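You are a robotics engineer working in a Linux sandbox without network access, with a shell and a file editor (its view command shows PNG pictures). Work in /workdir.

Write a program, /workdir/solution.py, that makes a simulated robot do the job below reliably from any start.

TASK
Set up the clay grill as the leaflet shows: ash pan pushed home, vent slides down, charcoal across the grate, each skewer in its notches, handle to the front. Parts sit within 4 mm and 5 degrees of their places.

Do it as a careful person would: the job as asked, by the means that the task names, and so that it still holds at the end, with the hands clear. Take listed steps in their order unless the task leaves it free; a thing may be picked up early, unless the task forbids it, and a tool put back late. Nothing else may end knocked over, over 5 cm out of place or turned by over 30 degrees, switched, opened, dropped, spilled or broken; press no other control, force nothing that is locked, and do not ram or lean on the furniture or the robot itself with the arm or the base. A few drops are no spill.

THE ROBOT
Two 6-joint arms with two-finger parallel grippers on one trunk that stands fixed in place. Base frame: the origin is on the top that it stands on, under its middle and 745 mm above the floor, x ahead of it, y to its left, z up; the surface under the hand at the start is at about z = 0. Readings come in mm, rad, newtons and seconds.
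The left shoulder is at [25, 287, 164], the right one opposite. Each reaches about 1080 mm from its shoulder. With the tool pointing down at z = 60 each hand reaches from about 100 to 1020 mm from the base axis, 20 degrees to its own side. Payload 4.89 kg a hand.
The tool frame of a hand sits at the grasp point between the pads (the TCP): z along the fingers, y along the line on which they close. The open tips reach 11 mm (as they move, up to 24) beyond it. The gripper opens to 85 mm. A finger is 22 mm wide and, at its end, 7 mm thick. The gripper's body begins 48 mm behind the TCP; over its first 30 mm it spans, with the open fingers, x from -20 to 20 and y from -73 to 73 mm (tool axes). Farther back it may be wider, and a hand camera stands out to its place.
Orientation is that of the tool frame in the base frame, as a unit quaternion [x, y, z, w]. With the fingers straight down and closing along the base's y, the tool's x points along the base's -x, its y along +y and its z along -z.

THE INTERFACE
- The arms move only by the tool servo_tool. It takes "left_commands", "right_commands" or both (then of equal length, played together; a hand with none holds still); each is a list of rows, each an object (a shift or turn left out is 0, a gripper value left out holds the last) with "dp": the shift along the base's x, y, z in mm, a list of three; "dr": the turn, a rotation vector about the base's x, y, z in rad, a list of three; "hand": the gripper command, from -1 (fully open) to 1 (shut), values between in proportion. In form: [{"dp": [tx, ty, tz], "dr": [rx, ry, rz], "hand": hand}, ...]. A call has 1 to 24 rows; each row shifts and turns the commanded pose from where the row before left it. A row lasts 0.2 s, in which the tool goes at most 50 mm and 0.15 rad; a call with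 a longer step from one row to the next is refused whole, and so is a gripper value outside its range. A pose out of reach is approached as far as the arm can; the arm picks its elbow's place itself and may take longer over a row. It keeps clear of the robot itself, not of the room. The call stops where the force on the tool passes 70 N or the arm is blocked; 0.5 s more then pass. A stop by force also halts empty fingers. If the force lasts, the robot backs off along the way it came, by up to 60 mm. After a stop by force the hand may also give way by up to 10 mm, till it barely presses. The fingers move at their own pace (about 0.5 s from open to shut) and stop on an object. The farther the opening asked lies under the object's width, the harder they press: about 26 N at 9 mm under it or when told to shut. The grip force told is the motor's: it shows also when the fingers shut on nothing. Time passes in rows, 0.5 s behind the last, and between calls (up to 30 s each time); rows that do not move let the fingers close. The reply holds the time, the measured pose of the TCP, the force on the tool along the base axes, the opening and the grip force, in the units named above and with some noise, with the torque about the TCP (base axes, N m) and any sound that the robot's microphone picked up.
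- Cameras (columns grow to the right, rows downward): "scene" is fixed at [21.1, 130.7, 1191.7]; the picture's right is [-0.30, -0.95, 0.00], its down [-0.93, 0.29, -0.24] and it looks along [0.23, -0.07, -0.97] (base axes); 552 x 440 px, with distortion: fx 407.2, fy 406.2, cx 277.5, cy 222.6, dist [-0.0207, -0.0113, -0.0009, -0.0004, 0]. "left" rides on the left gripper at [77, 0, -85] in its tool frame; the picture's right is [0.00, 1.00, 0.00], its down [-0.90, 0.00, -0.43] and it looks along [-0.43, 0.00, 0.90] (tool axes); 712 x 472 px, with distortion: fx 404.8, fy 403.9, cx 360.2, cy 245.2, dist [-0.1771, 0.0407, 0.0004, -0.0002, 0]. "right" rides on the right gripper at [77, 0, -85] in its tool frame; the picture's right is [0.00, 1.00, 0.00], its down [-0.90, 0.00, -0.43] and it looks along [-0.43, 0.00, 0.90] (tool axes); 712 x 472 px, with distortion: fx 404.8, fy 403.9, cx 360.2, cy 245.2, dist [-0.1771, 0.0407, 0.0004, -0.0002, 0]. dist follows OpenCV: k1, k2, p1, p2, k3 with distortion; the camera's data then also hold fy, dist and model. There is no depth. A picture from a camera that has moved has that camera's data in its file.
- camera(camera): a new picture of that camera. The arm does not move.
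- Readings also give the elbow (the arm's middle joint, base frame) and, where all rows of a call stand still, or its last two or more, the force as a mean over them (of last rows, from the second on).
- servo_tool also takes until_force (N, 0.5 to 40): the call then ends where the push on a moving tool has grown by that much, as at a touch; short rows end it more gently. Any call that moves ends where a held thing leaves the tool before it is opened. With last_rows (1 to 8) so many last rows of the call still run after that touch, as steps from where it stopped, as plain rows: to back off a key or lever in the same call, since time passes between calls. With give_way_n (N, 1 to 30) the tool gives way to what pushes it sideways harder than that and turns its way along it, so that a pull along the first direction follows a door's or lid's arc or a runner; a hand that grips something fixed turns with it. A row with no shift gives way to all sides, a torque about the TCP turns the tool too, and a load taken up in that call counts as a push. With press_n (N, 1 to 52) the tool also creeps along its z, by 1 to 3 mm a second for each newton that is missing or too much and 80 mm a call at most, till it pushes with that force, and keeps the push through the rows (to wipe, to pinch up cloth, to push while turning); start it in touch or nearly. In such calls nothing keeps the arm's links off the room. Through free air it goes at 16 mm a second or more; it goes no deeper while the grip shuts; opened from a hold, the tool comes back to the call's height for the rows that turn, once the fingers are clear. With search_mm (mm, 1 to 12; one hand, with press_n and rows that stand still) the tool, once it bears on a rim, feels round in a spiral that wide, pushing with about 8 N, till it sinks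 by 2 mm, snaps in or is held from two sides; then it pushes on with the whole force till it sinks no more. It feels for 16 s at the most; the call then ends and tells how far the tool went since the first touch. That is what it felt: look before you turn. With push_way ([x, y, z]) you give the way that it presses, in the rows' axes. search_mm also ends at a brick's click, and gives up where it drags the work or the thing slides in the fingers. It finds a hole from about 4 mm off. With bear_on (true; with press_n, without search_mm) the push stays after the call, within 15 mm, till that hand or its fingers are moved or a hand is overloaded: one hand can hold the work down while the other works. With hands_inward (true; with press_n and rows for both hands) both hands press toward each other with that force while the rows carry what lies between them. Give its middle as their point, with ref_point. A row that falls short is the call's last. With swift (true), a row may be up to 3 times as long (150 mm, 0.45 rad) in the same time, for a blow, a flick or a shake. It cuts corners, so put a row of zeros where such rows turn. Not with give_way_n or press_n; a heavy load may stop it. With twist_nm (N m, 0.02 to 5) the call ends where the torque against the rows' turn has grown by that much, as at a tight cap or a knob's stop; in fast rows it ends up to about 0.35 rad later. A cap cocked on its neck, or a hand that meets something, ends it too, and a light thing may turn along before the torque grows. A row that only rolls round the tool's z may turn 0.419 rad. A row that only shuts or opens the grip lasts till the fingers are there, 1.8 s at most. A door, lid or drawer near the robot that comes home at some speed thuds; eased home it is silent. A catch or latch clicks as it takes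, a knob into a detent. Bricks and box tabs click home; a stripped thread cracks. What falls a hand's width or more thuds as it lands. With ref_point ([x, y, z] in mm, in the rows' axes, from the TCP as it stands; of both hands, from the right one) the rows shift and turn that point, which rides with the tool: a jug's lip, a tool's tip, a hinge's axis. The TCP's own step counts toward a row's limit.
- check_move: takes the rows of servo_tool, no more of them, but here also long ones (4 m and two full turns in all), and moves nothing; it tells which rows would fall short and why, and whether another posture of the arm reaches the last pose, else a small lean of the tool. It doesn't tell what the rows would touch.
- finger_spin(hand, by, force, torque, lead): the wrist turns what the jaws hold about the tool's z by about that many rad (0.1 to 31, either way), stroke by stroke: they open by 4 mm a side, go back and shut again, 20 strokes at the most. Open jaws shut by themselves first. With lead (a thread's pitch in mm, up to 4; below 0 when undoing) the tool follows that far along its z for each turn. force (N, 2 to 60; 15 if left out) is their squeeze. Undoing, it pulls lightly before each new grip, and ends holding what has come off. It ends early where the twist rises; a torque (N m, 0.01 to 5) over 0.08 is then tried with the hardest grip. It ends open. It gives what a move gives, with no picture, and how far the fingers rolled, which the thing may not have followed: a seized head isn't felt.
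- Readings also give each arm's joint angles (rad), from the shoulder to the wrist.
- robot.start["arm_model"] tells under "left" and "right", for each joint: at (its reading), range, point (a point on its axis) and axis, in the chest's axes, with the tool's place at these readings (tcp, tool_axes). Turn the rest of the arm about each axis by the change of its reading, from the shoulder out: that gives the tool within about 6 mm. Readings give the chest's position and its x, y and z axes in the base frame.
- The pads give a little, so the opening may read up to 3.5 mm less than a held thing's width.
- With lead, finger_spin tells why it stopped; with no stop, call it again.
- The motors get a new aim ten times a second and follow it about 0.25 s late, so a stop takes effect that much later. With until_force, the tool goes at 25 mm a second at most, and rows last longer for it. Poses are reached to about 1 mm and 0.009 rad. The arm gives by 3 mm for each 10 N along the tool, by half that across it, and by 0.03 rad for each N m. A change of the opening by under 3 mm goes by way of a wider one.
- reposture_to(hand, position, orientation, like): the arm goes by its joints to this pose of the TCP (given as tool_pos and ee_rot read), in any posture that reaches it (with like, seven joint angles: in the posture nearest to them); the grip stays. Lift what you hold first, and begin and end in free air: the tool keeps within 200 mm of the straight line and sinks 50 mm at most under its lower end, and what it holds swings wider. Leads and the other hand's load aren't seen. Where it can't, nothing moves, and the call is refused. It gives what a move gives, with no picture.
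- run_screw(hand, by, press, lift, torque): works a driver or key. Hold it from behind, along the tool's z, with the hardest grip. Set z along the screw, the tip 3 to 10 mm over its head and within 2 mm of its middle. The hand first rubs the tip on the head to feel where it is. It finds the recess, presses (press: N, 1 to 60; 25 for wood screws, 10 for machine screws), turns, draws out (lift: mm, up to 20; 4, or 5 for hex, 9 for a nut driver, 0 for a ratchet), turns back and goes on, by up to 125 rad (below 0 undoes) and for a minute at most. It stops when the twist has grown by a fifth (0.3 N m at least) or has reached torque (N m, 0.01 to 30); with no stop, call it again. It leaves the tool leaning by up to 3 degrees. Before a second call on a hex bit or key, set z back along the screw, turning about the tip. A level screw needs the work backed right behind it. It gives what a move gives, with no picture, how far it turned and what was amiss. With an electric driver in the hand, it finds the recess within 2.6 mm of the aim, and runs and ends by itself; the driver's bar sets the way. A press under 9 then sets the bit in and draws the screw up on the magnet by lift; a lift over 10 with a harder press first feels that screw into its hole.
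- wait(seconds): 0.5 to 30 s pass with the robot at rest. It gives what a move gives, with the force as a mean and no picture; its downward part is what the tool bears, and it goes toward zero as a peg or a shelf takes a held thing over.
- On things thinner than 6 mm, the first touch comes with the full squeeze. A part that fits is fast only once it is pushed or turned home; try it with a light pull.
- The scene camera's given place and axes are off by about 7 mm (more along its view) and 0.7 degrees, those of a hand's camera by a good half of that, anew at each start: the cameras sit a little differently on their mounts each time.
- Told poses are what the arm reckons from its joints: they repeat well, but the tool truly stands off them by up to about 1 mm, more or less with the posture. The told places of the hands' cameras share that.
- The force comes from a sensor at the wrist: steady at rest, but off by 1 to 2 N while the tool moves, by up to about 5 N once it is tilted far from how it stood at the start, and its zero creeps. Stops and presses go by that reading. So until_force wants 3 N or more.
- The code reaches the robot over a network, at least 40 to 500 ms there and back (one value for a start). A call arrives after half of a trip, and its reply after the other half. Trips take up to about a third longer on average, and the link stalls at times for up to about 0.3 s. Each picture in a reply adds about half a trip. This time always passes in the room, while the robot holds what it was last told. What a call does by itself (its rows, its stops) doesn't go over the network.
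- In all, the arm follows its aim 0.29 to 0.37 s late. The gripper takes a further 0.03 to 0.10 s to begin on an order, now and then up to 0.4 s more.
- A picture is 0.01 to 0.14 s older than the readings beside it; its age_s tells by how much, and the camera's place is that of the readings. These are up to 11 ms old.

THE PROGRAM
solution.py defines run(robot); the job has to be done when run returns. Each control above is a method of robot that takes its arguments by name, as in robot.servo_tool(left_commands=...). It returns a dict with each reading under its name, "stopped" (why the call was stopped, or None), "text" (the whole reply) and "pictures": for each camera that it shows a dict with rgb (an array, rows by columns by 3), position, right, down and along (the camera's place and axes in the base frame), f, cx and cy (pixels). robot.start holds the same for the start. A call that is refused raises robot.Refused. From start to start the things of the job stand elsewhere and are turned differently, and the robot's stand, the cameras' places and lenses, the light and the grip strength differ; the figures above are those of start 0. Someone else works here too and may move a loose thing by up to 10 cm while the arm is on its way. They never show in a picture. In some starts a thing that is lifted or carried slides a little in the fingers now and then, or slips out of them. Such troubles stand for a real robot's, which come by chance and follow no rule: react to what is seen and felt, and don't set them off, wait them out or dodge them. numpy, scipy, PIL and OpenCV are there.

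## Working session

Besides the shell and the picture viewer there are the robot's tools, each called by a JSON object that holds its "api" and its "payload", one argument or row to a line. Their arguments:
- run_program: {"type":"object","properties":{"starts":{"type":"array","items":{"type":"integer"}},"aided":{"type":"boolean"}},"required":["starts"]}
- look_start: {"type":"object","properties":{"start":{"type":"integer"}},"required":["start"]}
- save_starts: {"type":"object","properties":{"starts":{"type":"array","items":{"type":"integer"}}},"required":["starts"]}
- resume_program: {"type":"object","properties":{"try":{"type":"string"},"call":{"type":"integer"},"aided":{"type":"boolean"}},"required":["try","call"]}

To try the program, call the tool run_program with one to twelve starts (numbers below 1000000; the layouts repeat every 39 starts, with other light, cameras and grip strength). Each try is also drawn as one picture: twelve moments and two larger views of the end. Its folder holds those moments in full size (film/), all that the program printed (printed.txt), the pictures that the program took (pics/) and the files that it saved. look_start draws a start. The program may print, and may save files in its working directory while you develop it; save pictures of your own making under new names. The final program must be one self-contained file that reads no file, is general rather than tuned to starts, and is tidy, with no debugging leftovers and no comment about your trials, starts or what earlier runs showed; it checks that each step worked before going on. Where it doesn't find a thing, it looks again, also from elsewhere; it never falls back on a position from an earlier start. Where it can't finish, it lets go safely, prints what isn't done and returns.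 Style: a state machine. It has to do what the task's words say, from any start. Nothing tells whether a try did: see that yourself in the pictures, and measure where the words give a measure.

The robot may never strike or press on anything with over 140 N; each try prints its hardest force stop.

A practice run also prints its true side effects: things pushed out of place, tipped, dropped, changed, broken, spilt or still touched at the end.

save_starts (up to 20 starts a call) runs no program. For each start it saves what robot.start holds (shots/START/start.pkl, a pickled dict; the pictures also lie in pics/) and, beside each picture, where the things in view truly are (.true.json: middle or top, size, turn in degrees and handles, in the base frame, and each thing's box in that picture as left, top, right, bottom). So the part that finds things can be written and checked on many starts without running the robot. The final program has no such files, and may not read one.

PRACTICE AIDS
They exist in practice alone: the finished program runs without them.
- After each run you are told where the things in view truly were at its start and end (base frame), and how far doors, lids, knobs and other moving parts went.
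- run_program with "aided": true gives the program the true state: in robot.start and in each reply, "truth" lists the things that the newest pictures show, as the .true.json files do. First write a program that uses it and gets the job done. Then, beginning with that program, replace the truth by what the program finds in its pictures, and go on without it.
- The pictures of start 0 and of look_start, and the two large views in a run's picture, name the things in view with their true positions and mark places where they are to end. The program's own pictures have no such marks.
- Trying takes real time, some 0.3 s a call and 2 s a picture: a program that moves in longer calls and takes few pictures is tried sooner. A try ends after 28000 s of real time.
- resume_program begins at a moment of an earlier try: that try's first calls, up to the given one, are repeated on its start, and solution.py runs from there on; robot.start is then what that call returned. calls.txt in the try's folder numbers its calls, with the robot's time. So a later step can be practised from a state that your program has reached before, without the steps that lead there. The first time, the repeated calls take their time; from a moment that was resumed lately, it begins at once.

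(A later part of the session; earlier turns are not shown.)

View /workdir/dev/m1.png

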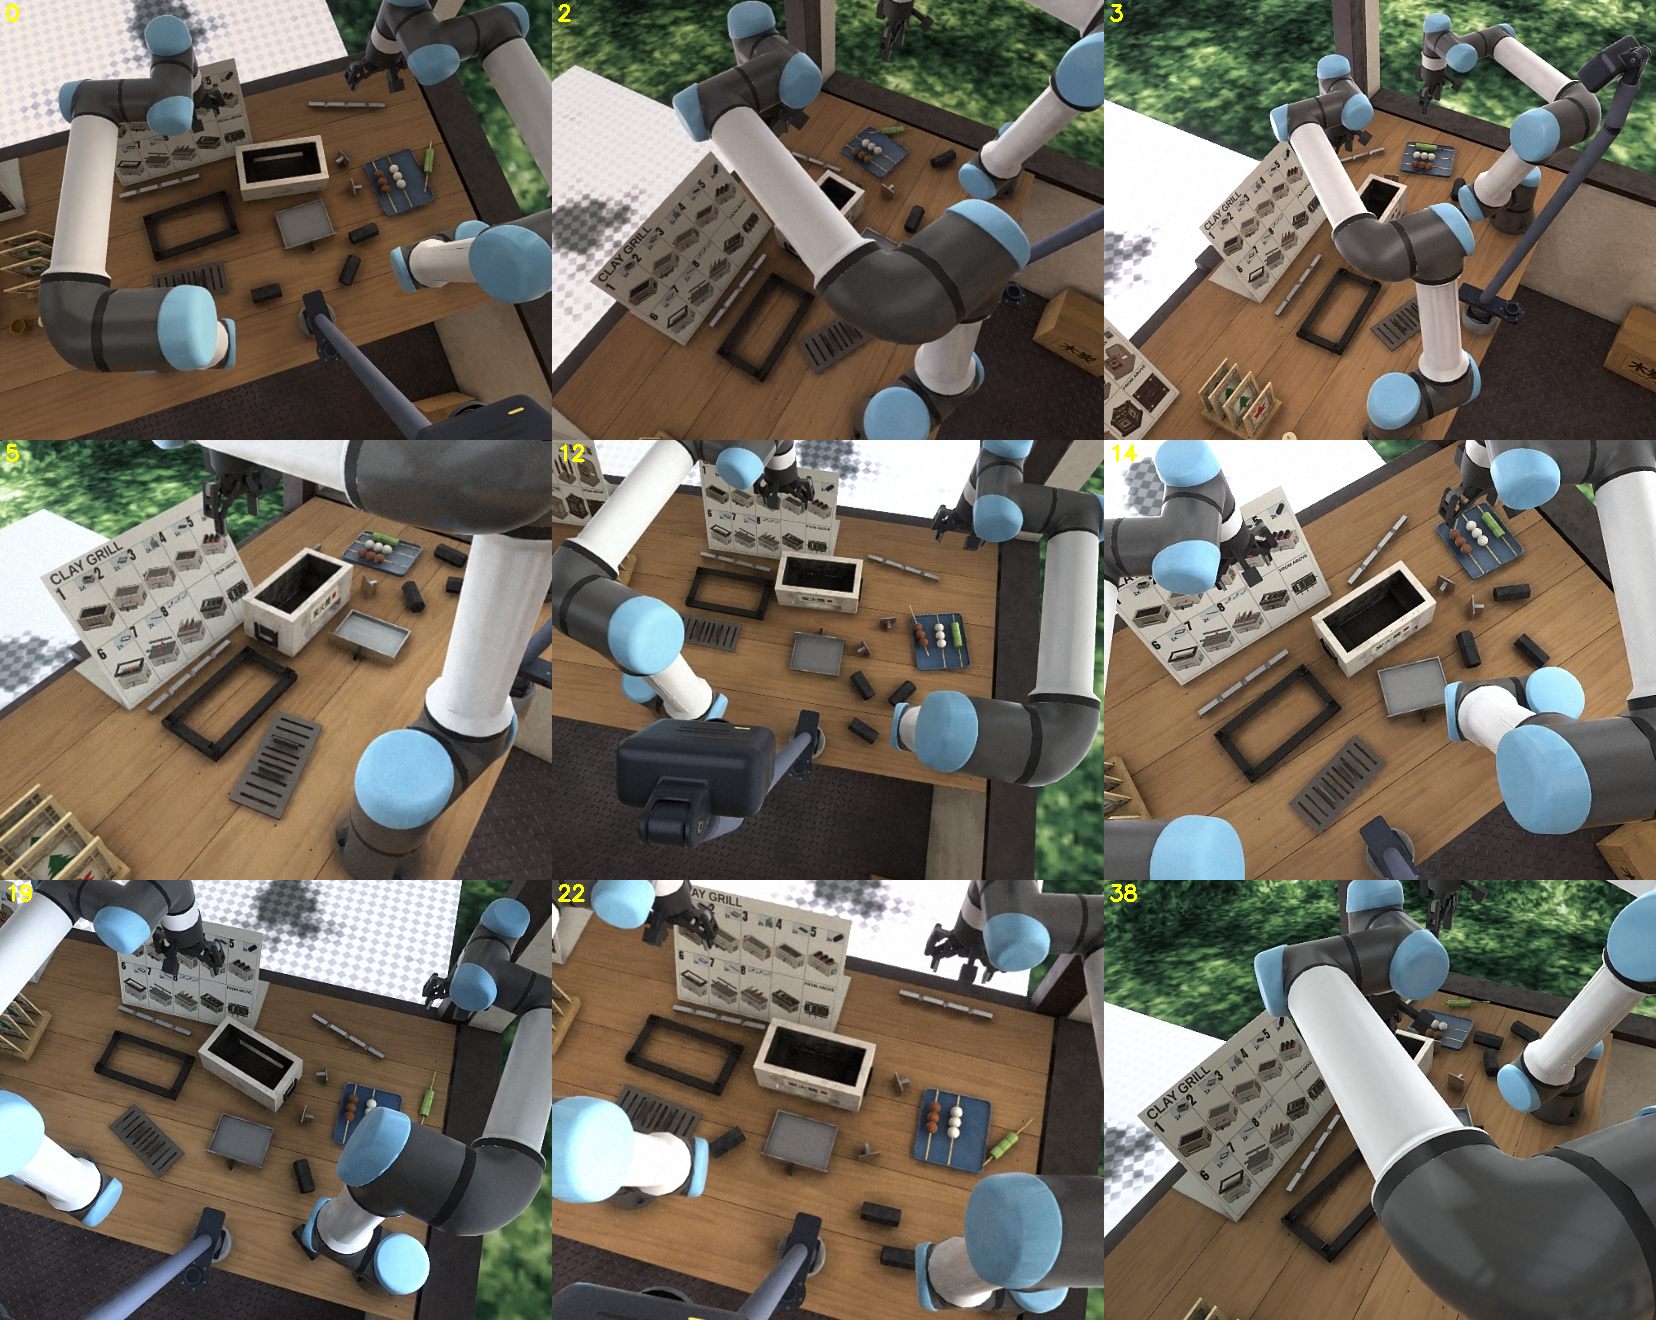

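```bash
cd /workdir; cat > dev/base.py <<'E'
import math, pickle
import numpy as np, cv2
from scipy.spatial.transform import Rotation as Rot

def Rz(a): return Rot.from_rotvec([0,0,a]).as_matrix()
DOWN=np.diag([-1.,1.,-1.])
CAMP=np.array([77.,0,-85.]); CAMA=np.array([-0.4283,0,0.9036])
def cam_pose(pos,target,up=(0,0,1)):
    """tool pose such that the camera at pos looks at target; picture-down as near `up` as possible"""
    pos=np.array(pos,float); a=np.array(target,float)-pos; a/=np.linalg.norm(a)
    d=np.array(up,float); d-=a*(d@a); d/=np.linalg.norm(d)
    r=np.cross(d,a)
    C=np.c_[r,d,a]
    Ct=np.c_[[0,1,0],[-0.9036,0,-0.4283],CAMA]
    R=Rot.from_matrix(C@Ct.T).as_matrix()
    return pos-R@CAMP,R
class Bot:
    def __init__(s,robot):
        s.r=robot; s.last=robot.start; s.n=0; s.log=[]
    def pose(s,h):
        return np.array(s.last[h+'_tool_pos'],float),Rot.from_quat(s.last[h+'_ee_rot']).as_matrix()
    def rows(s,p0,R0,p1,R1,v=45,w=0.14,hand=None):
        dp=np.array(p1)-p0; dr=Rot.from_matrix(R1@R0.T).as_rotvec()
        n=max(1,math.ceil(np.linalg.norm(dp)/v),math.ceil(np.linalg.norm(dr)/w))
        out=[{'dp':(dp/n).tolist(),'dr':(dr/n).tolist()} for _ in range(n)]
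        if hand is not None:
            for o in out:o['hand']=hand
        return out
    def servo(s,h,rows,**k):
        for i in range(0,len(rows),24):
            s.last=s.r.servo_tool(**{h+'_commands':rows[i:i+24]},**k)
            if s.last['stopped']:
                print('STOP',s.last['stopped']); break
        return s.last
    def move(s,h,p,R=None,v=45,w=0.14,hand=None,**k):
        p0,R0=s.pose(h)
        if R is None:R=R0
        r=s.servo(h,s.rows(p0,R0,p,R,v,w,hand),**k)
        p1,R1=s.pose(h)
        print(h,'to',np.round(p,1),'err',np.round(p1-p,1),np.round(Rot.from_matrix(R1@R.T).as_rotvec(),3),'t',r['time'],'F',r[h+'_wrist_force'],'pics',list(r.get('pictures',{})))
        return r
    def snap(s,c,name):
        r=s.r.camera(camera=c)
        p=r['pictures'][c]
        pickle.dump({'pic':p,'truth':r.get('truth'),'state':{k:v for k,v in s.last.items() if k not in('pictures',)}},open(name+'.pkl','wb'))
        cv2.imwrite(name+'.png',p['rgb'][:,:,::-1])
        return r
E
cat > dev/e1.py <<'E'
def run(robot):
    b=Bot(robot)
    print(robot.start.keys())
    print(robot.start['truth'])
    # leaflet centre 690,276
    for i,(y,z) in enumerate([(380,200),(280,200),(180,200),(180,90),(280,90),(380,90)]):
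        x=600+z*0.6
        n=np.array([-0.75,0,0.66])
        t=np.array([x,y,z])
        p,R=cam_pose(t+n*200,t)
        r=b.move('left',p,R)
        if i==0: print(r['text'])
        r=b.snap('left',f'leaf{i}')
        if i==0: print(r['text'], r.keys())
E
cat dev/base.py dev/e1.py > solution.py
```

```text
(no output)
```

{"api": "run_program", "payload": {
  "starts": [1],
  "aided": true
}}

```text
start 1: the program ran to its end; ended at 10 s after 12 calls; force stops 0; side effects: none; picture: runs/004_start1/film.png
truly, at the start (base frame, mm): clay grill middle [467.0, 40.0, 58.0], turned -95.0 degrees; ash pan middle [300.0, 62.0, 15.0], turned -89.0 degrees; fire grate middle [272.0, 331.0, 11.0], turned -109.0 degrees; charcoal log middle [242.0, -293.0, 18.0], turned 156.0 degrees; charcoal log middle [179.0, 118.0, 18.0], turned -170.0 degrees; charcoal log middle [256.0, -444.0, 18.0], turned 36.0 degrees; vent slide middle [372.0, -150.0, 22.0], turned -76.0 degrees; vent slide middle [505.0, -157.0, 22.0], turned 116.0 degrees; rim frame middle [449.0, 367.0, 13.0], turned 91.0 degrees; notched bar middle [566.0, 341.0, 8.0], turned -91.0 degrees; notched bar middle [672.0, -141.0, 8.0], turned 136.0 degrees; dumpling skewer middle [444.0, -303.0, 18.0], turned -95.0 degrees; leek skewer middle [439.0, -354.0, 16.0], turned -95.0 degrees; meatball skewer middle [449.0, -251.0, 18.0], turned -95.0 degrees; leaflet middle [690.0, 276.0, 133.0], turned -89.0 degrees; square dish middle [446.0, -303.0, 6.0], turned -95.0 degrees
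truly, at the end (base frame, mm): clay grill middle [467.0, 40.0, 58.0], turned -95.0 degrees; ash pan middle [300.0, 62.0, 15.0], turned -89.0 degrees; fire grate middle [272.0, 331.0, 11.0], turned -109.0 degrees; charcoal log middle [242.0, -293.0, 18.0], turned 156.0 degrees; charcoal log middle [179.0, 118.0, 18.0], turned -170.0 degrees; charcoal log middle [256.0, -444.0, 18.0], turned 36.0 degrees; vent slide middle [372.0, -150.0, 22.0], turned -76.0 degrees; vent slide middle [505.0, -157.0, 22.0], turned 116.0 degrees; rim frame middle [449.0, 367.0, 13.0], turned 91.0 degrees; notched bar middle [566.0, 341.0, 8.0], turned -91.0 degrees; notched bar middle [672.0, -141.0, 8.0], turned 136.0 degrees; dumpling skewer middle [444.0, -303.0, 18.0], turned -95.0 degrees; leek skewer middle [439.0, -354.0, 16.0], turned -95.0 degrees; meatball skewer middle [449.0, -251.0, 18.0], turned -95.0 degrees; leaflet middle [690.0, 276.0, 133.0], turned -89.0 degrees; square dish middle [446.0, -303.0, 6.0], turned -95.0 degrees
'yaw': 91.0, 'tilt': 0, 'foot_top_z': [0.0, 25.0]}, {'name': 'notched bar', 'centre': [566.0, 341.0, 8.0], 'size': [246.0, 12.0, 16.0], 'yaw': -91.0, 'tilt': 0, 'foot_top_z': [0.0, 16.0]}, {'name': 'notched bar', 'centre': [672.0, -141.0, 8.0], 'size': [246.0, 12.0, 16.0], 'yaw': 136.0, 'tilt': 0, 'foot_top_z': [0.0, 16.0]}, {'name': 'dumpling skewer', 'centre': [444.0, -303.0, 18.0], 'size': [26.0, 177.0, 26.0], 'yaw': -95.0, 'tilt': 0, 'foot_top_z': [5.0, 31.0]}, {'name': 'leek skewer', 'centre': [439.0, -354.0, 16.0], 'size': [22.0, 177.0, 22.0], 'yaw': -95.0, 'tilt': 0, 'foot_top_z': [5.0, 27.0]}, {'name': 'meatball skewer', 'centre': [449.0, -251.0, 18.0], 'size': [26.0, 177.0, 26.0], 'yaw': -95.0, 'tilt': 0, 'foot_top_z': [5.0, 31.0]}, {'name':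 'leaflet', 'centre': [690.0, 276.0, 133.0], 'size': [420.0, 193.0, 265.0], 'yaw': -89.0, 'tilt': 0, 'foot_top_z': [0.0, 265.0]}, {'name': 'square dish', 'centre': [446.0, -303.0, 6.0], 'size': [165.0, 185.0, 11.0], 'yaw': -95.0, 'tilt': 0, 'foot_top_z': [0.0, 11.0]}]
left to [674.3 380.  284.4] err [ 0.7 -0.7 -0.2] [ 0.001  0.004 -0.004] t 2.0 F [-0.3, -0.5, 0.4] pics []
time: 2.0
left_tool_pos: [675.0, 379.3, 284.2]
left_ee_rot: [0.002, 0.98, 0.0, 0.2]
left_wrist_force: [-0.3, -0.5, 0.4]
left_ft_torque: [0.05, -0.04, 0.03]
left_finger_gap: 85.3
left_grasp_force: 0.1
left_joint angles: [-0.183, 0.091, 0.0, 1.789, 2.276, 1.497, -0.173]
left_elbow: [99.0, 420.0, 586.9]
right_tool_pos: [614.6, -337.3, 358.0]
right_ee_rot: [0.0, 1.0, 0.0, 0.0]
right_wrist_force: [0.3, 0.1, 0.3]
right_ft_torque: [0.0, 0.02, 0.0]
right_finger_gap: 85.3
right_grasp_force: 0.1
right_joint angles: [-0.094, 0.124, 0.0, 1.41, 1.534, 1.571, -0.094]
right_elbow: [112.9, -418.0, 586.0]
left joints allow a turn about the tool's z of: [2.793, -3.142]
chest position: [-0.0, -0.0, 164.0]
chest axes: [[1.0, 0.0001, 0.0], [-0.0001, 1.0, 0.0], [0.0, 0.0, 1.0]]
taken dict_keys(['stopped', 'text', 'taken', 'truth', 'pictures'])
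left to [674.3 280.  284.4] err [-0.4  0.1 -0.2] [ 0.    -0.006  0.008] t 3.6 F [-0.3, -0.3, 0.5] pics []
left to [674.3 180.  284.4] err [-0.  -0.3  1.1] [ 0.002  0.002 -0.002] t 5.2 F [-0.3, -0.2, 0.1] pics []
left to [608.3 180.  174.4] err [-0.1  0.4 -0.2] [-0.004 -0.    -0.003] t 6.9 F [-0.7, -0.8, 0.7] pics []
left to [608.3 280.  174.4] err [ 0.3 -0.1  0.4] [-0.004  0.004 -0.001] t 8.4 F [0.2, -0.8, -0.2] pics []
left to [608.3 380.  174.4] err [-0.  -0.2 -0.6] [ 0.004 -0.002  0.001] t 10.0 F [-0.3, -0.8, 0.1] pics []
```

```bash
cd /workdir; ls -R runs/004_start1; cat runs/004_start1/calls.txt | cut -c1-200; python3 - <<'E'
import cv2,numpy as np
ims=[cv2.imread(f'runs/004_start1/leaf{i}.png')[::-1,::-1] for i in range(6)]
cv2.imwrite('dev/a.png',np.vstack([np.hstack(ims[:3]),np.hstack(ims[:2:-1])]))
E
```

```text
runs/004_start1:
calls.txt
film
film.png
leaf0.pkl
leaf0.png
leaf1.pkl
leaf1.png
leaf2.pkl
leaf2.png
leaf3.pkl
leaf3.png
leaf4.pkl
leaf4.png
leaf5.pkl
leaf5.png
pics
printed.txt
solution.py

runs/004_start1/film:
00_0s.png
01_0s.png
02_0s.png
03_5s.png
04_5s.png
05_5s.png
06_5s.png
07_5s.png
08_5s.png
09_10s.png
10_10s.png
11_10s.png

runs/004_start1/pics:
000_left.json
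000_left.png
000_right.json
000_right.png
000_scene.json
000_scene.png
002_left.json
002_left.png
004_left.json
004_left.png
007_left.json
007_left.png
009_left.json
009_left.png
011_left.json
011_left.png
013_left.json
013_left.png
1 2.0 s servo_tool
2 2.1 s camera
3 3.6 s servo_tool
4 3.7 s camera
5 5.2 s servo_tool
6 5.3 s camera
7 6.9 s servo_tool
8 7.0 s camera
9 8.4 s servo_tool
10 8.6 s camera
11 10.0 s servo_tool
12 10.2 s camera
```

View /workdir/dev/a.png

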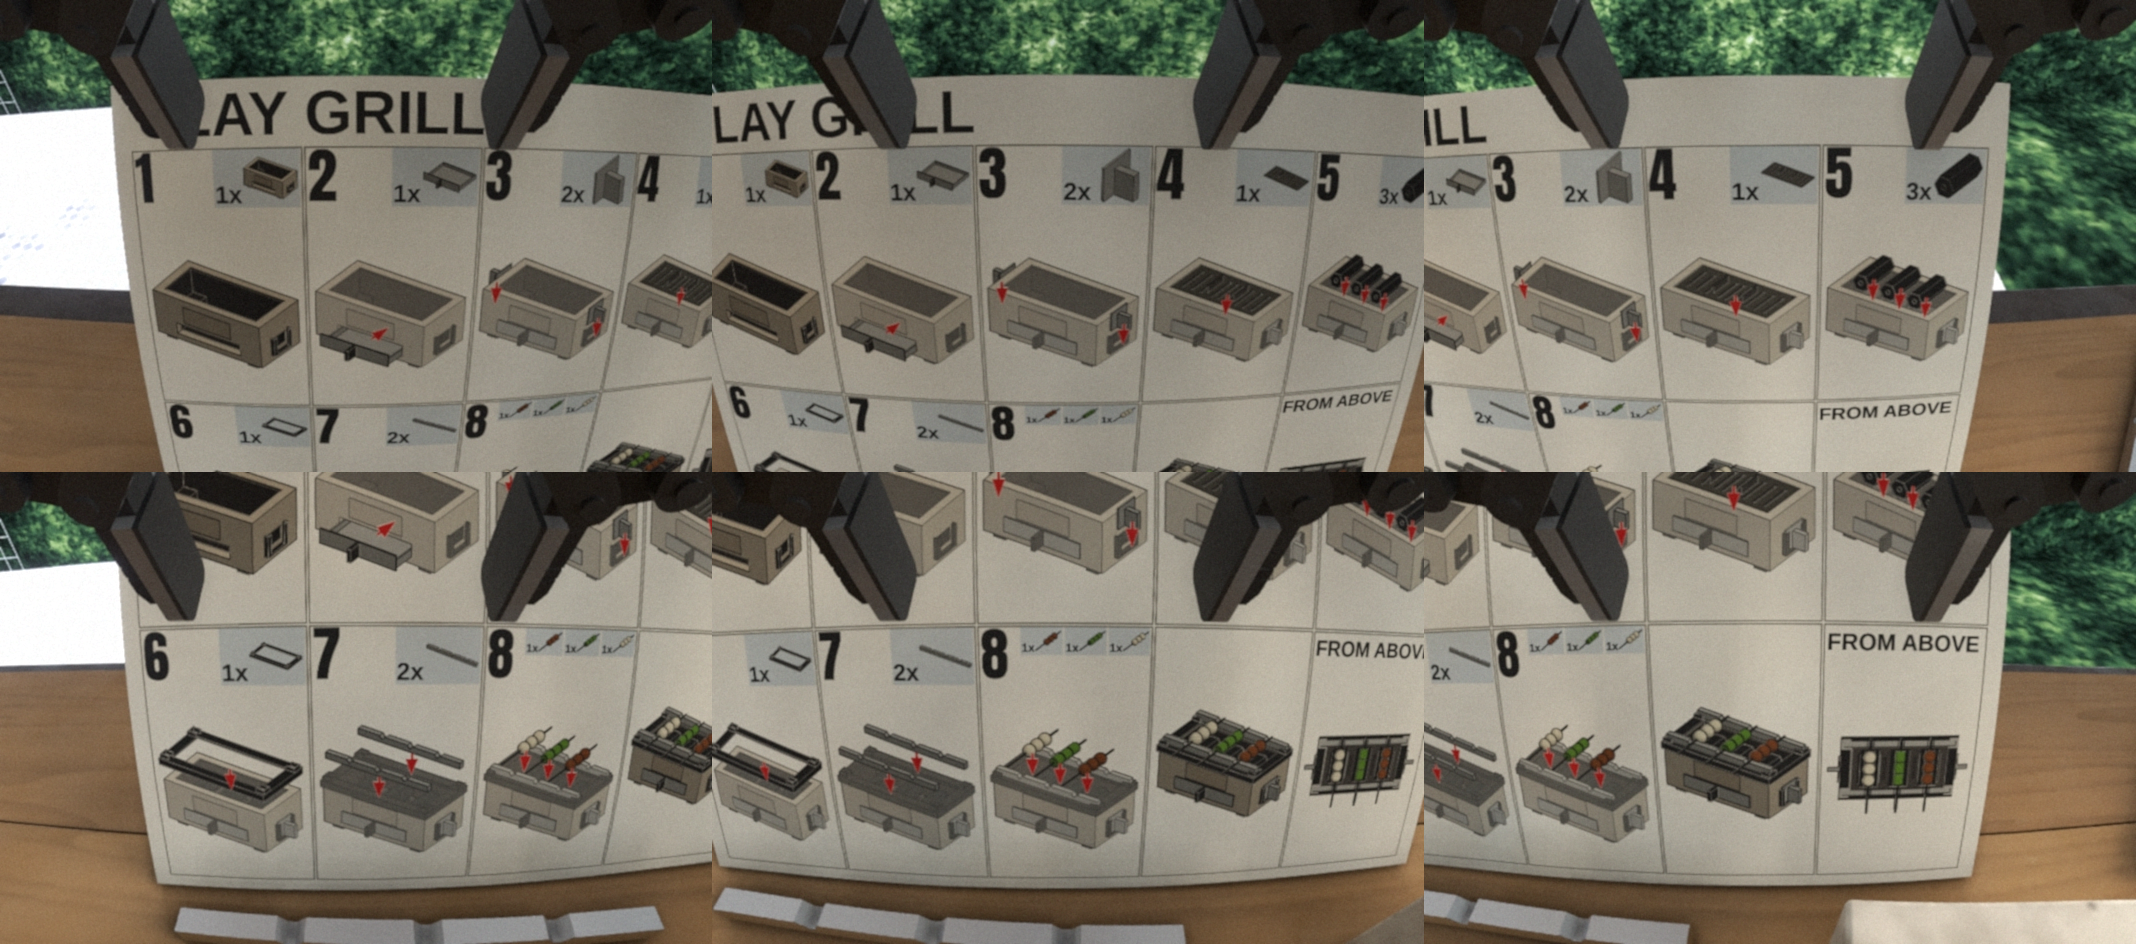

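```bash
cd /workdir; python3 - <<'E'
import cv2,numpy as np
ims=[cv2.imread(f'runs/004_start1/leaf{i}.png')[::-1,::-1] for i in range(6)]
def z(im,x0,y0,w=170,h=170):
    c=im[y0:y0+h,x0:x0+w].astype(np.float32)
    c=np.clip(c*1.5,0,255).astype(np.uint8)
    return cv2.resize(c,None,fx=3.2,fy=3.2,interpolation=cv2.INTER_CUBIC)
a=[z(ims[0],140,220),z(ims[0],305,220),z(ims[1],265,220),z(ims[2],225,220),z(ims[2],390,220),z(ims[5],145,230),z(ims[5],310,230),z(ims[4],265,230),z(ims[3],230,210),z(ims[3],400,210),z(ims[0],370,110),z(ims[1],320,110)]
cv2.imwrite('dev/a.png',np.vstack([np.hstack(a[i:i+4]) for i in (0,4,8)]))
E
```

```text
(no output)
```

View /workdir/dev/a.png

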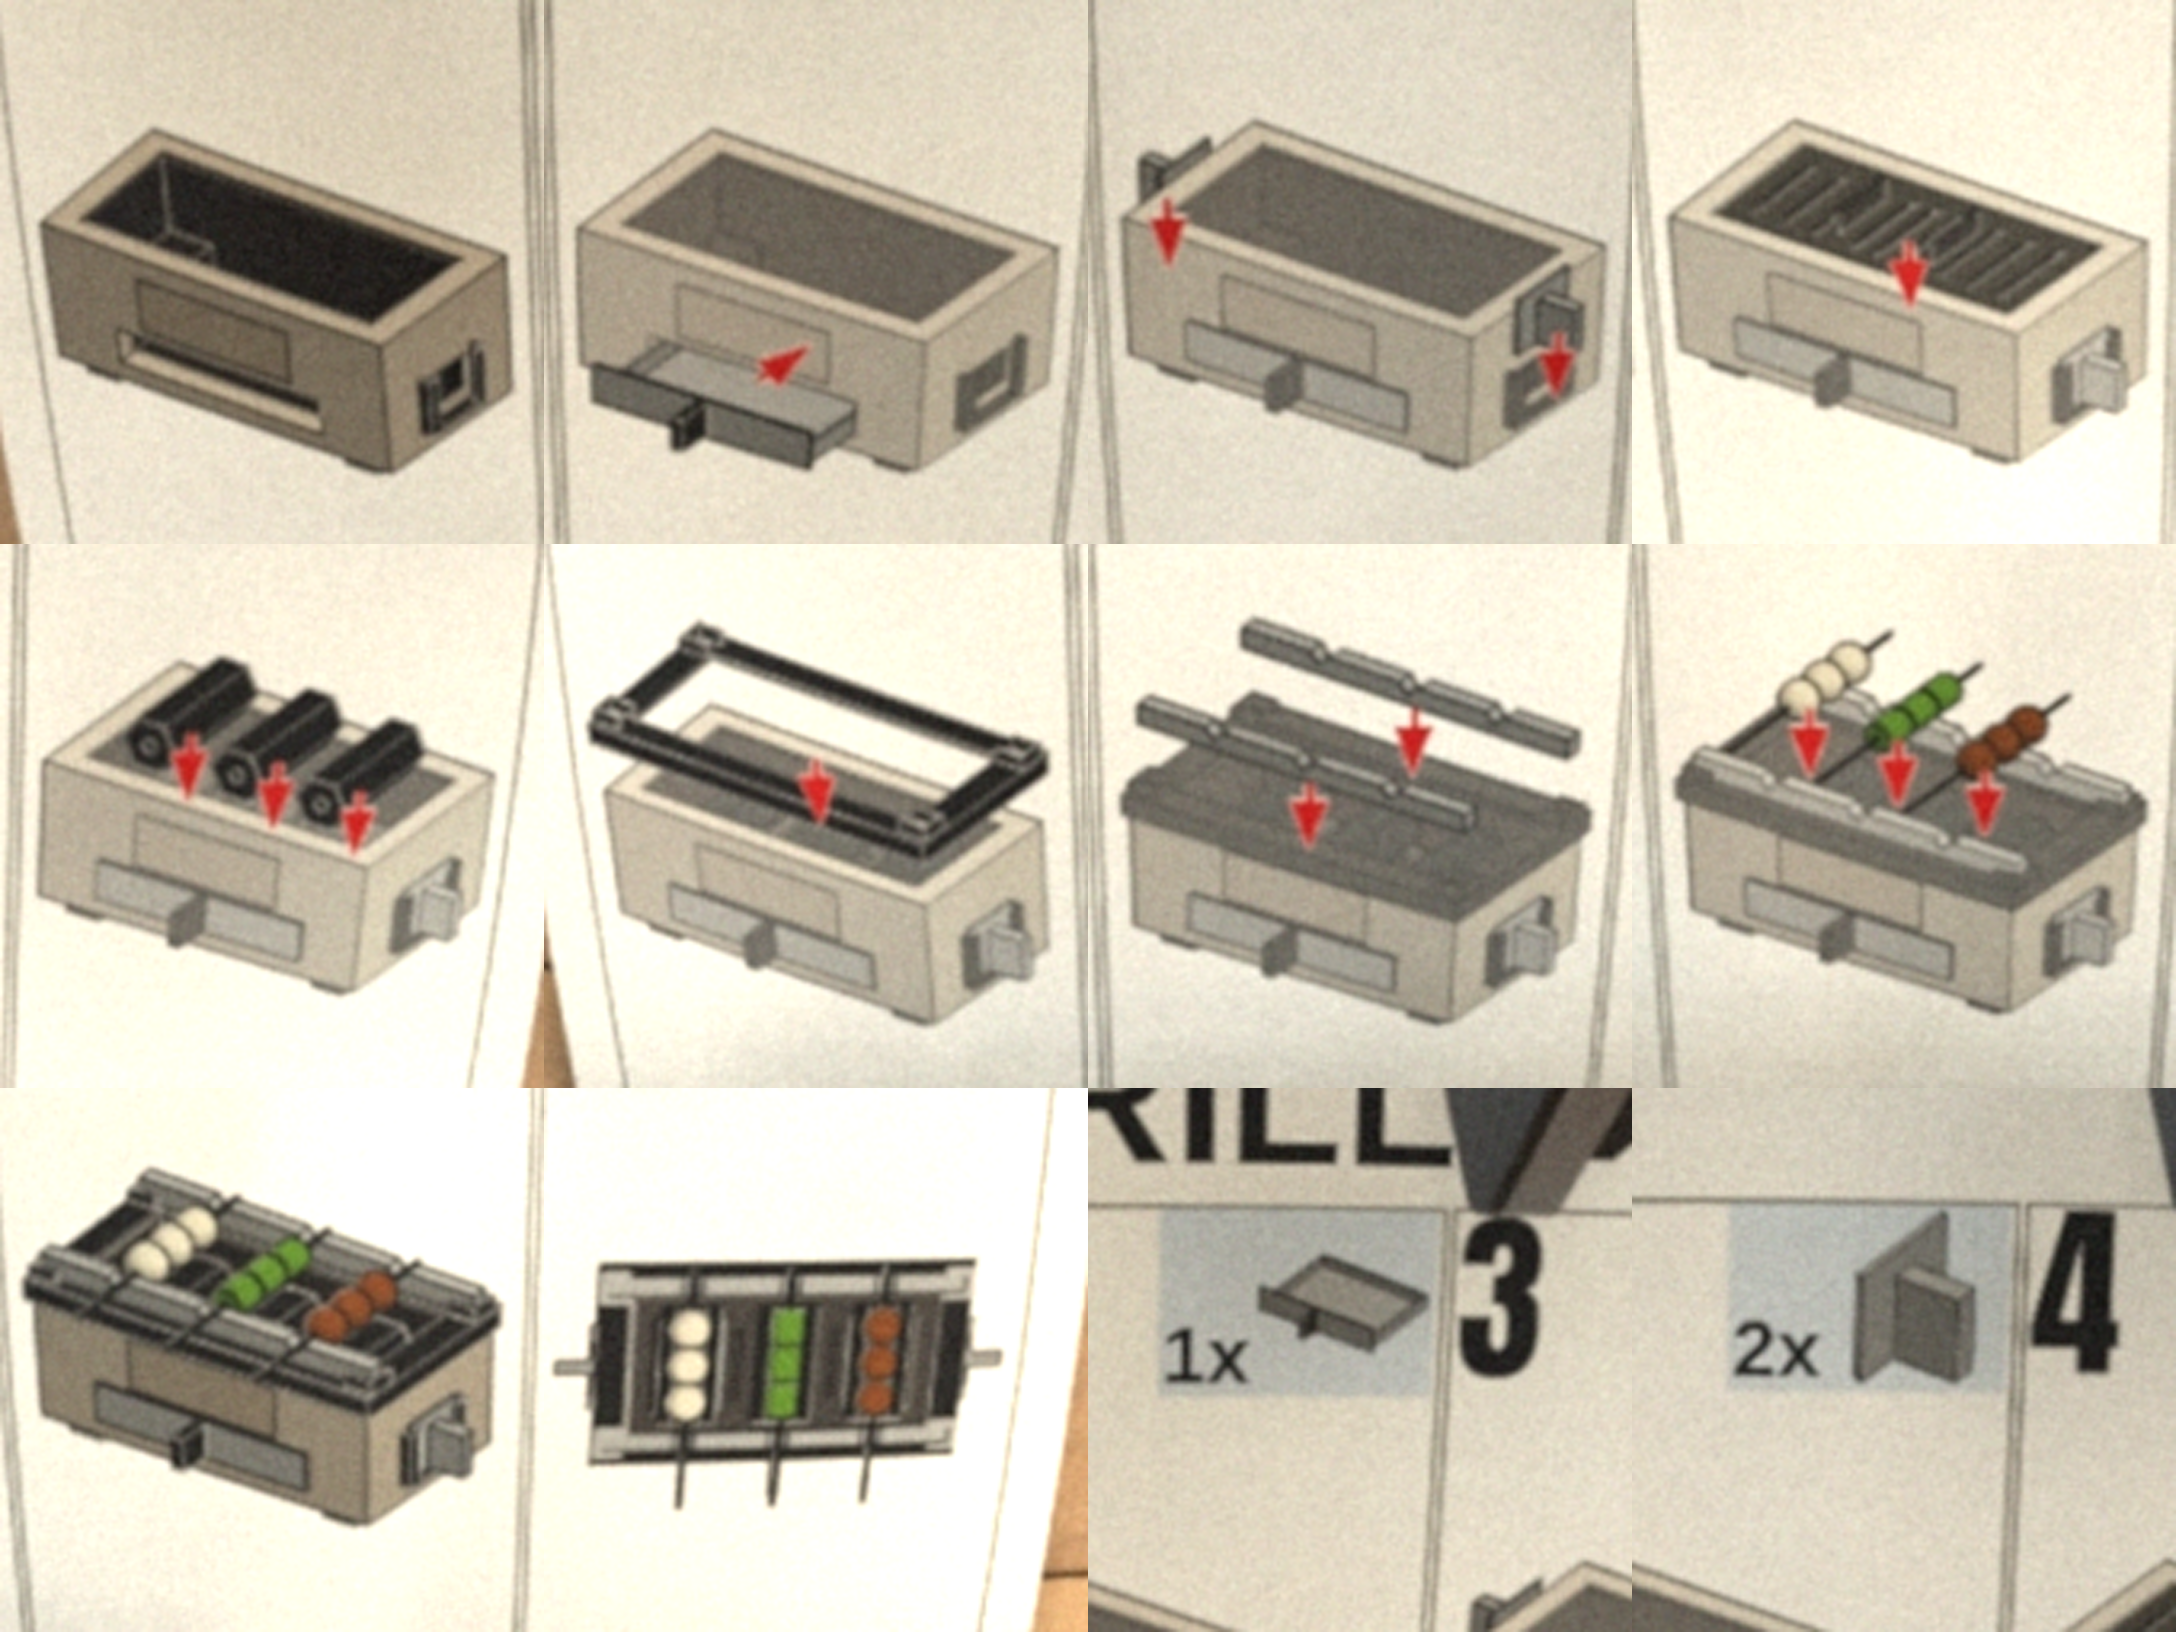

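```bash
cd /workdir; cat > dev/e2.py <<'E'
def run(robot):
    b=Bot(robot)
    k=[0]
    def view(h,name,t,az,el,d,via=True):
        # camera placed at azimuth az (direction from target to camera), elevation el
        az=math.radians(az); el=math.radians(el)
        n=np.array([math.cos(az)*math.cos(el),math.sin(az)*math.cos(el),math.sin(el)])
        up=np.array([-math.cos(az),-math.sin(az),0.3])
        p,R=cam_pose(np.array(t)+n*d,t,up if el<math.radians(89) else up*[1,1,0])
        if p[2]<40: print('low',name,p)
        p0,R0=b.pose(h)
        if via:
            b.move(h,[p0[0],p0[1],max(p0[2],200)])
            b.move(h,[p[0],p[1],max(p[2],200)],R)
        b.move(h,p,R)
        b.servo(h,[{}]*2)
        b.snap(h,f'{name}_{k[0]:02d}'); k[0]+=1
    b.move('left',[450,300,300])
    for az,el,d in [(180,89.5,300),(180,60,230),(90,55,230),(270,55,230)]:
        view('left','rim',[449,367,13],az,el,d)
    for az,el,d in [(180,70,160),(110,50,170)]:
        view('left','rimc',[385,480,15],az,el,d)
    for az,el,d in [(180,89.5,240),(160,55,200),(70,55,200)]:
        view('left','grate',[272,331,11],az,el,d)
    for az,el,d in [(180,89.5,240),(180,50,220),(100,55,220)]:
        view('left','pan',[290,62,15],az,el,d)
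    for az,el,d in [(180,89.5,240),(175,55,260),(85,55,260)]:
        view('left','grill',[467,40,115],az,el,d)
    view('left','grill',[400,46,60],175,35,260)
    for az,el,d in [(85,75,190),(85,45,200),(130,55,200)]:
        view('left','vent',[478,170,50],az,el,d)
    b.move('left',[400,400,300],DOWN)
    for az,el,d in [(180,89.5,190),(180,50,190),(260,50,190)]:
        view('right','slide',[372,-150,22],az,el,d)
    for az,el,d in [(180,89.5,240),(180,55,220),(270,55,220)]:
        view('right','skew',[444,-303,18],az,el,d)
    for az,el,d in [(226,89.5,240),(226,50,220)]:
        view('right','bar',[672,-141,8],az,el,d)
    for az,el,d in [(180,89.5,200),(246,50,200)]:
        view('right','log',[242,-293,18],az,el,d)
E
cat dev/base.py dev/e2.py > solution.py
```

```text
(no output)
```

{"api": "run_program", "payload": {
  "starts": [1],
  "aided": true
}}

```text
start 1: the program ran to its end; ended at 187 s after 147 calls; force stops 0; side effects: none; picture: runs/005_start1/film.png
truly, at the start (base frame, mm): clay grill middle [467.0, 40.0, 58.0], turned -95.0 degrees; ash pan middle [300.0, 62.0, 15.0], turned -89.0 degrees; fire grate middle [272.0, 331.0, 11.0], turned -109.0 degrees; charcoal log middle [242.0, -293.0, 18.0], turned 156.0 degrees; charcoal log middle [179.0, 118.0, 18.0], turned -170.0 degrees; charcoal log middle [256.0, -444.0, 18.0], turned 36.0 degrees; vent slide middle [372.0, -150.0, 22.0], turned -76.0 degrees; vent slide middle [505.0, -157.0, 22.0], turned 116.0 degrees; rim frame middle [449.0, 367.0, 13.0], turned 91.0 degrees; notched bar middle [566.0, 341.0, 8.0], turned -91.0 degrees; notched bar middle [672.0, -141.0, 8.0], turned 136.0 degrees; dumpling skewer middle [444.0, -303.0, 18.0], turned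 -95.0 degrees; leek skewer middle [439.0, -354.0, 16.0], turned -95.0 degrees; meatball skewer middle [449.0, -251.0, 18.0], turned -95.0 degrees; leaflet middle [690.0, 276.0, 133.0], turned -89.0 degrees; square dish middle [446.0, -303.0, 6.0], turned -95.0 degrees
truly, at the end (base frame, mm): clay grill middle [467.0, 40.0, 58.0], turned -95.0 degrees; ash pan middle [300.0, 62.0, 15.0], turned -89.0 degrees; fire grate middle [272.0, 331.0, 11.0], turned -109.0 degrees; charcoal log middle [242.0, -293.0, 18.0], turned 156.0 degrees; charcoal log middle [179.0, 118.0, 18.0], turned -170.0 degrees; charcoal log middle [256.0, -444.0, 18.0], turned 36.0 degrees; vent slide middle [372.0, -150.0, 22.0], turned -76.0 degrees; vent slide middle [505.0, -157.0, 22.0], turned 116.0 degrees; rim frame middle [449.0, 367.0, 13.0], turned 91.0 degrees; notched bar middle [566.0, 341.0, 8.0], turned -91.0 degrees; notched bar middle [672.0, -141.0, 8.0], turned 136.0 degrees; dumpling skewer middle [444.0, -303.0, 18.0], turned -95.0 degrees; leek skewer middle [439.0, -354.0, 16.0], turned -95.0 degrees; meatball skewer middle [449.0, -251.0, 18.0], turned -95.0 degrees; square dish middle [446.0, -303.0, 6.0], turned -95.0 degrees; leaflet middle [690.0, 276.0, 133.0], turned -89.0 degrees

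right to [ 367.5 -175.7  200. ] err [-0.4  0.5 -0.4] [-0.003 -0.006  0.004] t 139.3 F [-0.3, 0.2, 0.1] pics []
right to [ 367.5 -175.7  104.8] err [-0.8 -0.7  0.7] [0.002 0.003 0.002] t 140.7 F [-0.2, -0.2, 0.4] pics []
right to [ 366.8 -176.3  200. ] err [-0.1 -0.3 -0.7] [0. 0. 0.] t 143.5 F [0.0, -0.2, -0.4] pics []
right to [ 476. -303.  200.] err [0.7 0.2 0.5] [-0.001  0.002 -0.004] t 146.5 F [0.5, -0.8, 1.0] pics []
right to [ 476.  -303.   148.5] err [-0.5 -0.3 -0.2] [-0.     0.004 -0.002] t 147.7 F [1.2, -1.1, 1.2] pics []
right to [ 475.3 -303.2  200. ] err [0.2 0.4 0.6] [-0.    -0.002  0.   ] t 150.3 F [0.6, -0.8, 0.5] pics []
right to [ 408. -303.  200.] err [ 0.2  0.1 -0.2] [ 0.    -0.002 -0.002] t 152.1 F [0.3, 0.8, -0.6] pics []
right to [ 408.  -303.   127.3] err [-0.5 -0.4  0.1] [-0.001 -0.     0.006] t 153.3 F [0.0, 0.9, -0.2] pics []
right to [ 407.5 -303.4  200. ] err [ 0.4  0.2 -0.1] [-0.    -0.002  0.002] t 155.9 F [0.1, 1.1, -0.8] pics []
right to [ 444. -339.  200.] err [ 0.2  0.1 -0.3] [ 0.    -0.001 -0.004] t 159.1 F [-0.4, 0.3, 0.6] pics []
right to [ 444.  -339.   127.3] err [-0.6 -0.3 -0.4] [ 0.002  0.    -0.004] t 160.3 F [0.3, -0.3, 0.1] pics []
right to [ 443.5 -339.4  200. ] err [0.1 0.1 1. ] [-0.001 -0.004 -0.   ] t 162.8 F [0.2, 0.0, -0.5] pics []
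right to [ 694.3 -118.   200. ] err [-0.4  0.3 -0.4] [ 0.003  0.003 -0.   ] t 165.5 F [1.1, -0.6, -0.3] pics []
right to [ 694.3 -118.   138.5] err [ 1.  -0.  -0.2] [ 0.004  0.006 -0.001] t 166.7 F [1.0, -0.1, 0.2] pics []
right to [ 695.1 -118.   200. ] err [-1.   0.6 -0.1] [0. 0. 0.] t 169.3 F [0.4, -0.3, -0.2] pics []
right to [ 640.4 -173.7  200. ] err [ 0.9 -1.1 -0.2] [-0.002  0.002 -0.004] t 171.1 F [0.1, 0.9, -0.5] pics []
right to [ 640.4 -173.7  113.7] err [-0.2 -0.1  0.7] [ 0.005 -0.002  0.006] t 172.3 F [-0.2, 0.3, -0.1] pics []
right to [ 640.1 -173.8  200. ] err [ 0.2  0.6 -0.7] [0. 0. 0.] t 174.9 F [0.2, 0.7, -0.7] pics []
right to [ 274.4 -293.   200. ] err [ 0.1 -0.2  0.6] [-0.003  0.002  0.005] t 177.5 F [1.9, -1.5, 0.5] pics []
right to [ 274.4 -293.   108.5] err [-0.9  0.5 -0.1] [-0.     0.002 -0.002] t 178.9 F [1.1, -1.5, 1.0] pics []
right to [ 273.3 -292.5  200. ] err [ 0.4 -0.4  0. ] [-0.    -0.002  0.   ] t 181.7 F [1.1, -0.7, 0.5] pics []
right to [ 228.8 -322.8  200. ] err [11.   7.3 -0.4] [-0.096  0.144 -0.258] t 184.3 F [0.3, 0.2, 0.0] pics []
right to [ 228.8 -322.8  108.4] err [11.   7.2 91.3] [-0.096  0.144 -0.26 ] t 185.3 F [0.5, 0.0, 0.2] pics []
```

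```bash
cd /workdir; cat > dev/grid.py <<'E'
import cv2,numpy as np,sys
# grid.py out cols scale files...
out,cols,sc=sys.argv[1],int(sys.argv[2]),float(sys.argv[3])
ims=[]
for f in sys.argv[4:]:
    im=cv2.imread(f)
    im=(255*(im/255.)**0.7).astype(np.uint8)
    if im.shape[1]==712: im=im[::-1,::-1].copy()
    im=cv2.resize(im,(int(712*sc),int(472*sc)),interpolation=cv2.INTER_CUBIC if sc>1 else cv2.INTER_AREA)
    cv2.putText(im,f.split('/')[-1][:-4],(5,im.shape[0]-8),0,0.6,(0,255,255),1)
    ims.append(im)
while len(ims)%cols: ims.append(ims[0]*0)
cv2.imwrite(out,np.vstack([np.hstack(ims[i:i+cols]) for i in range(0,len(ims),cols)]))
E
cd runs/005_start1; ls *.png | tr '\n' ' '; python3 ../../dev/grid.py ../../dev/a.png 3 1 rim_*.png rimc*.png grate*.png; python3 ../../dev/grid.py ../../dev/b.png 3 1 pan_*.png grill_1[2-5]*.png vent_1[67]*.png
```

```text
bar_25.png bar_26.png film.png grate_06.png grate_07.png grate_08.png grill_12.png grill_13.png grill_14.png grill_15.png log_27.png log_28.png pan_09.png pan_10.png pan_11.png rim_00.png rim_01.png rim_02.png rim_03.png rimc_04.png rimc_05.png skew_22.png skew_23.png skew_24.png slide_19.png slide_20.png slide_21.png vent_16.png vent_17.png vent_18.png 
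```

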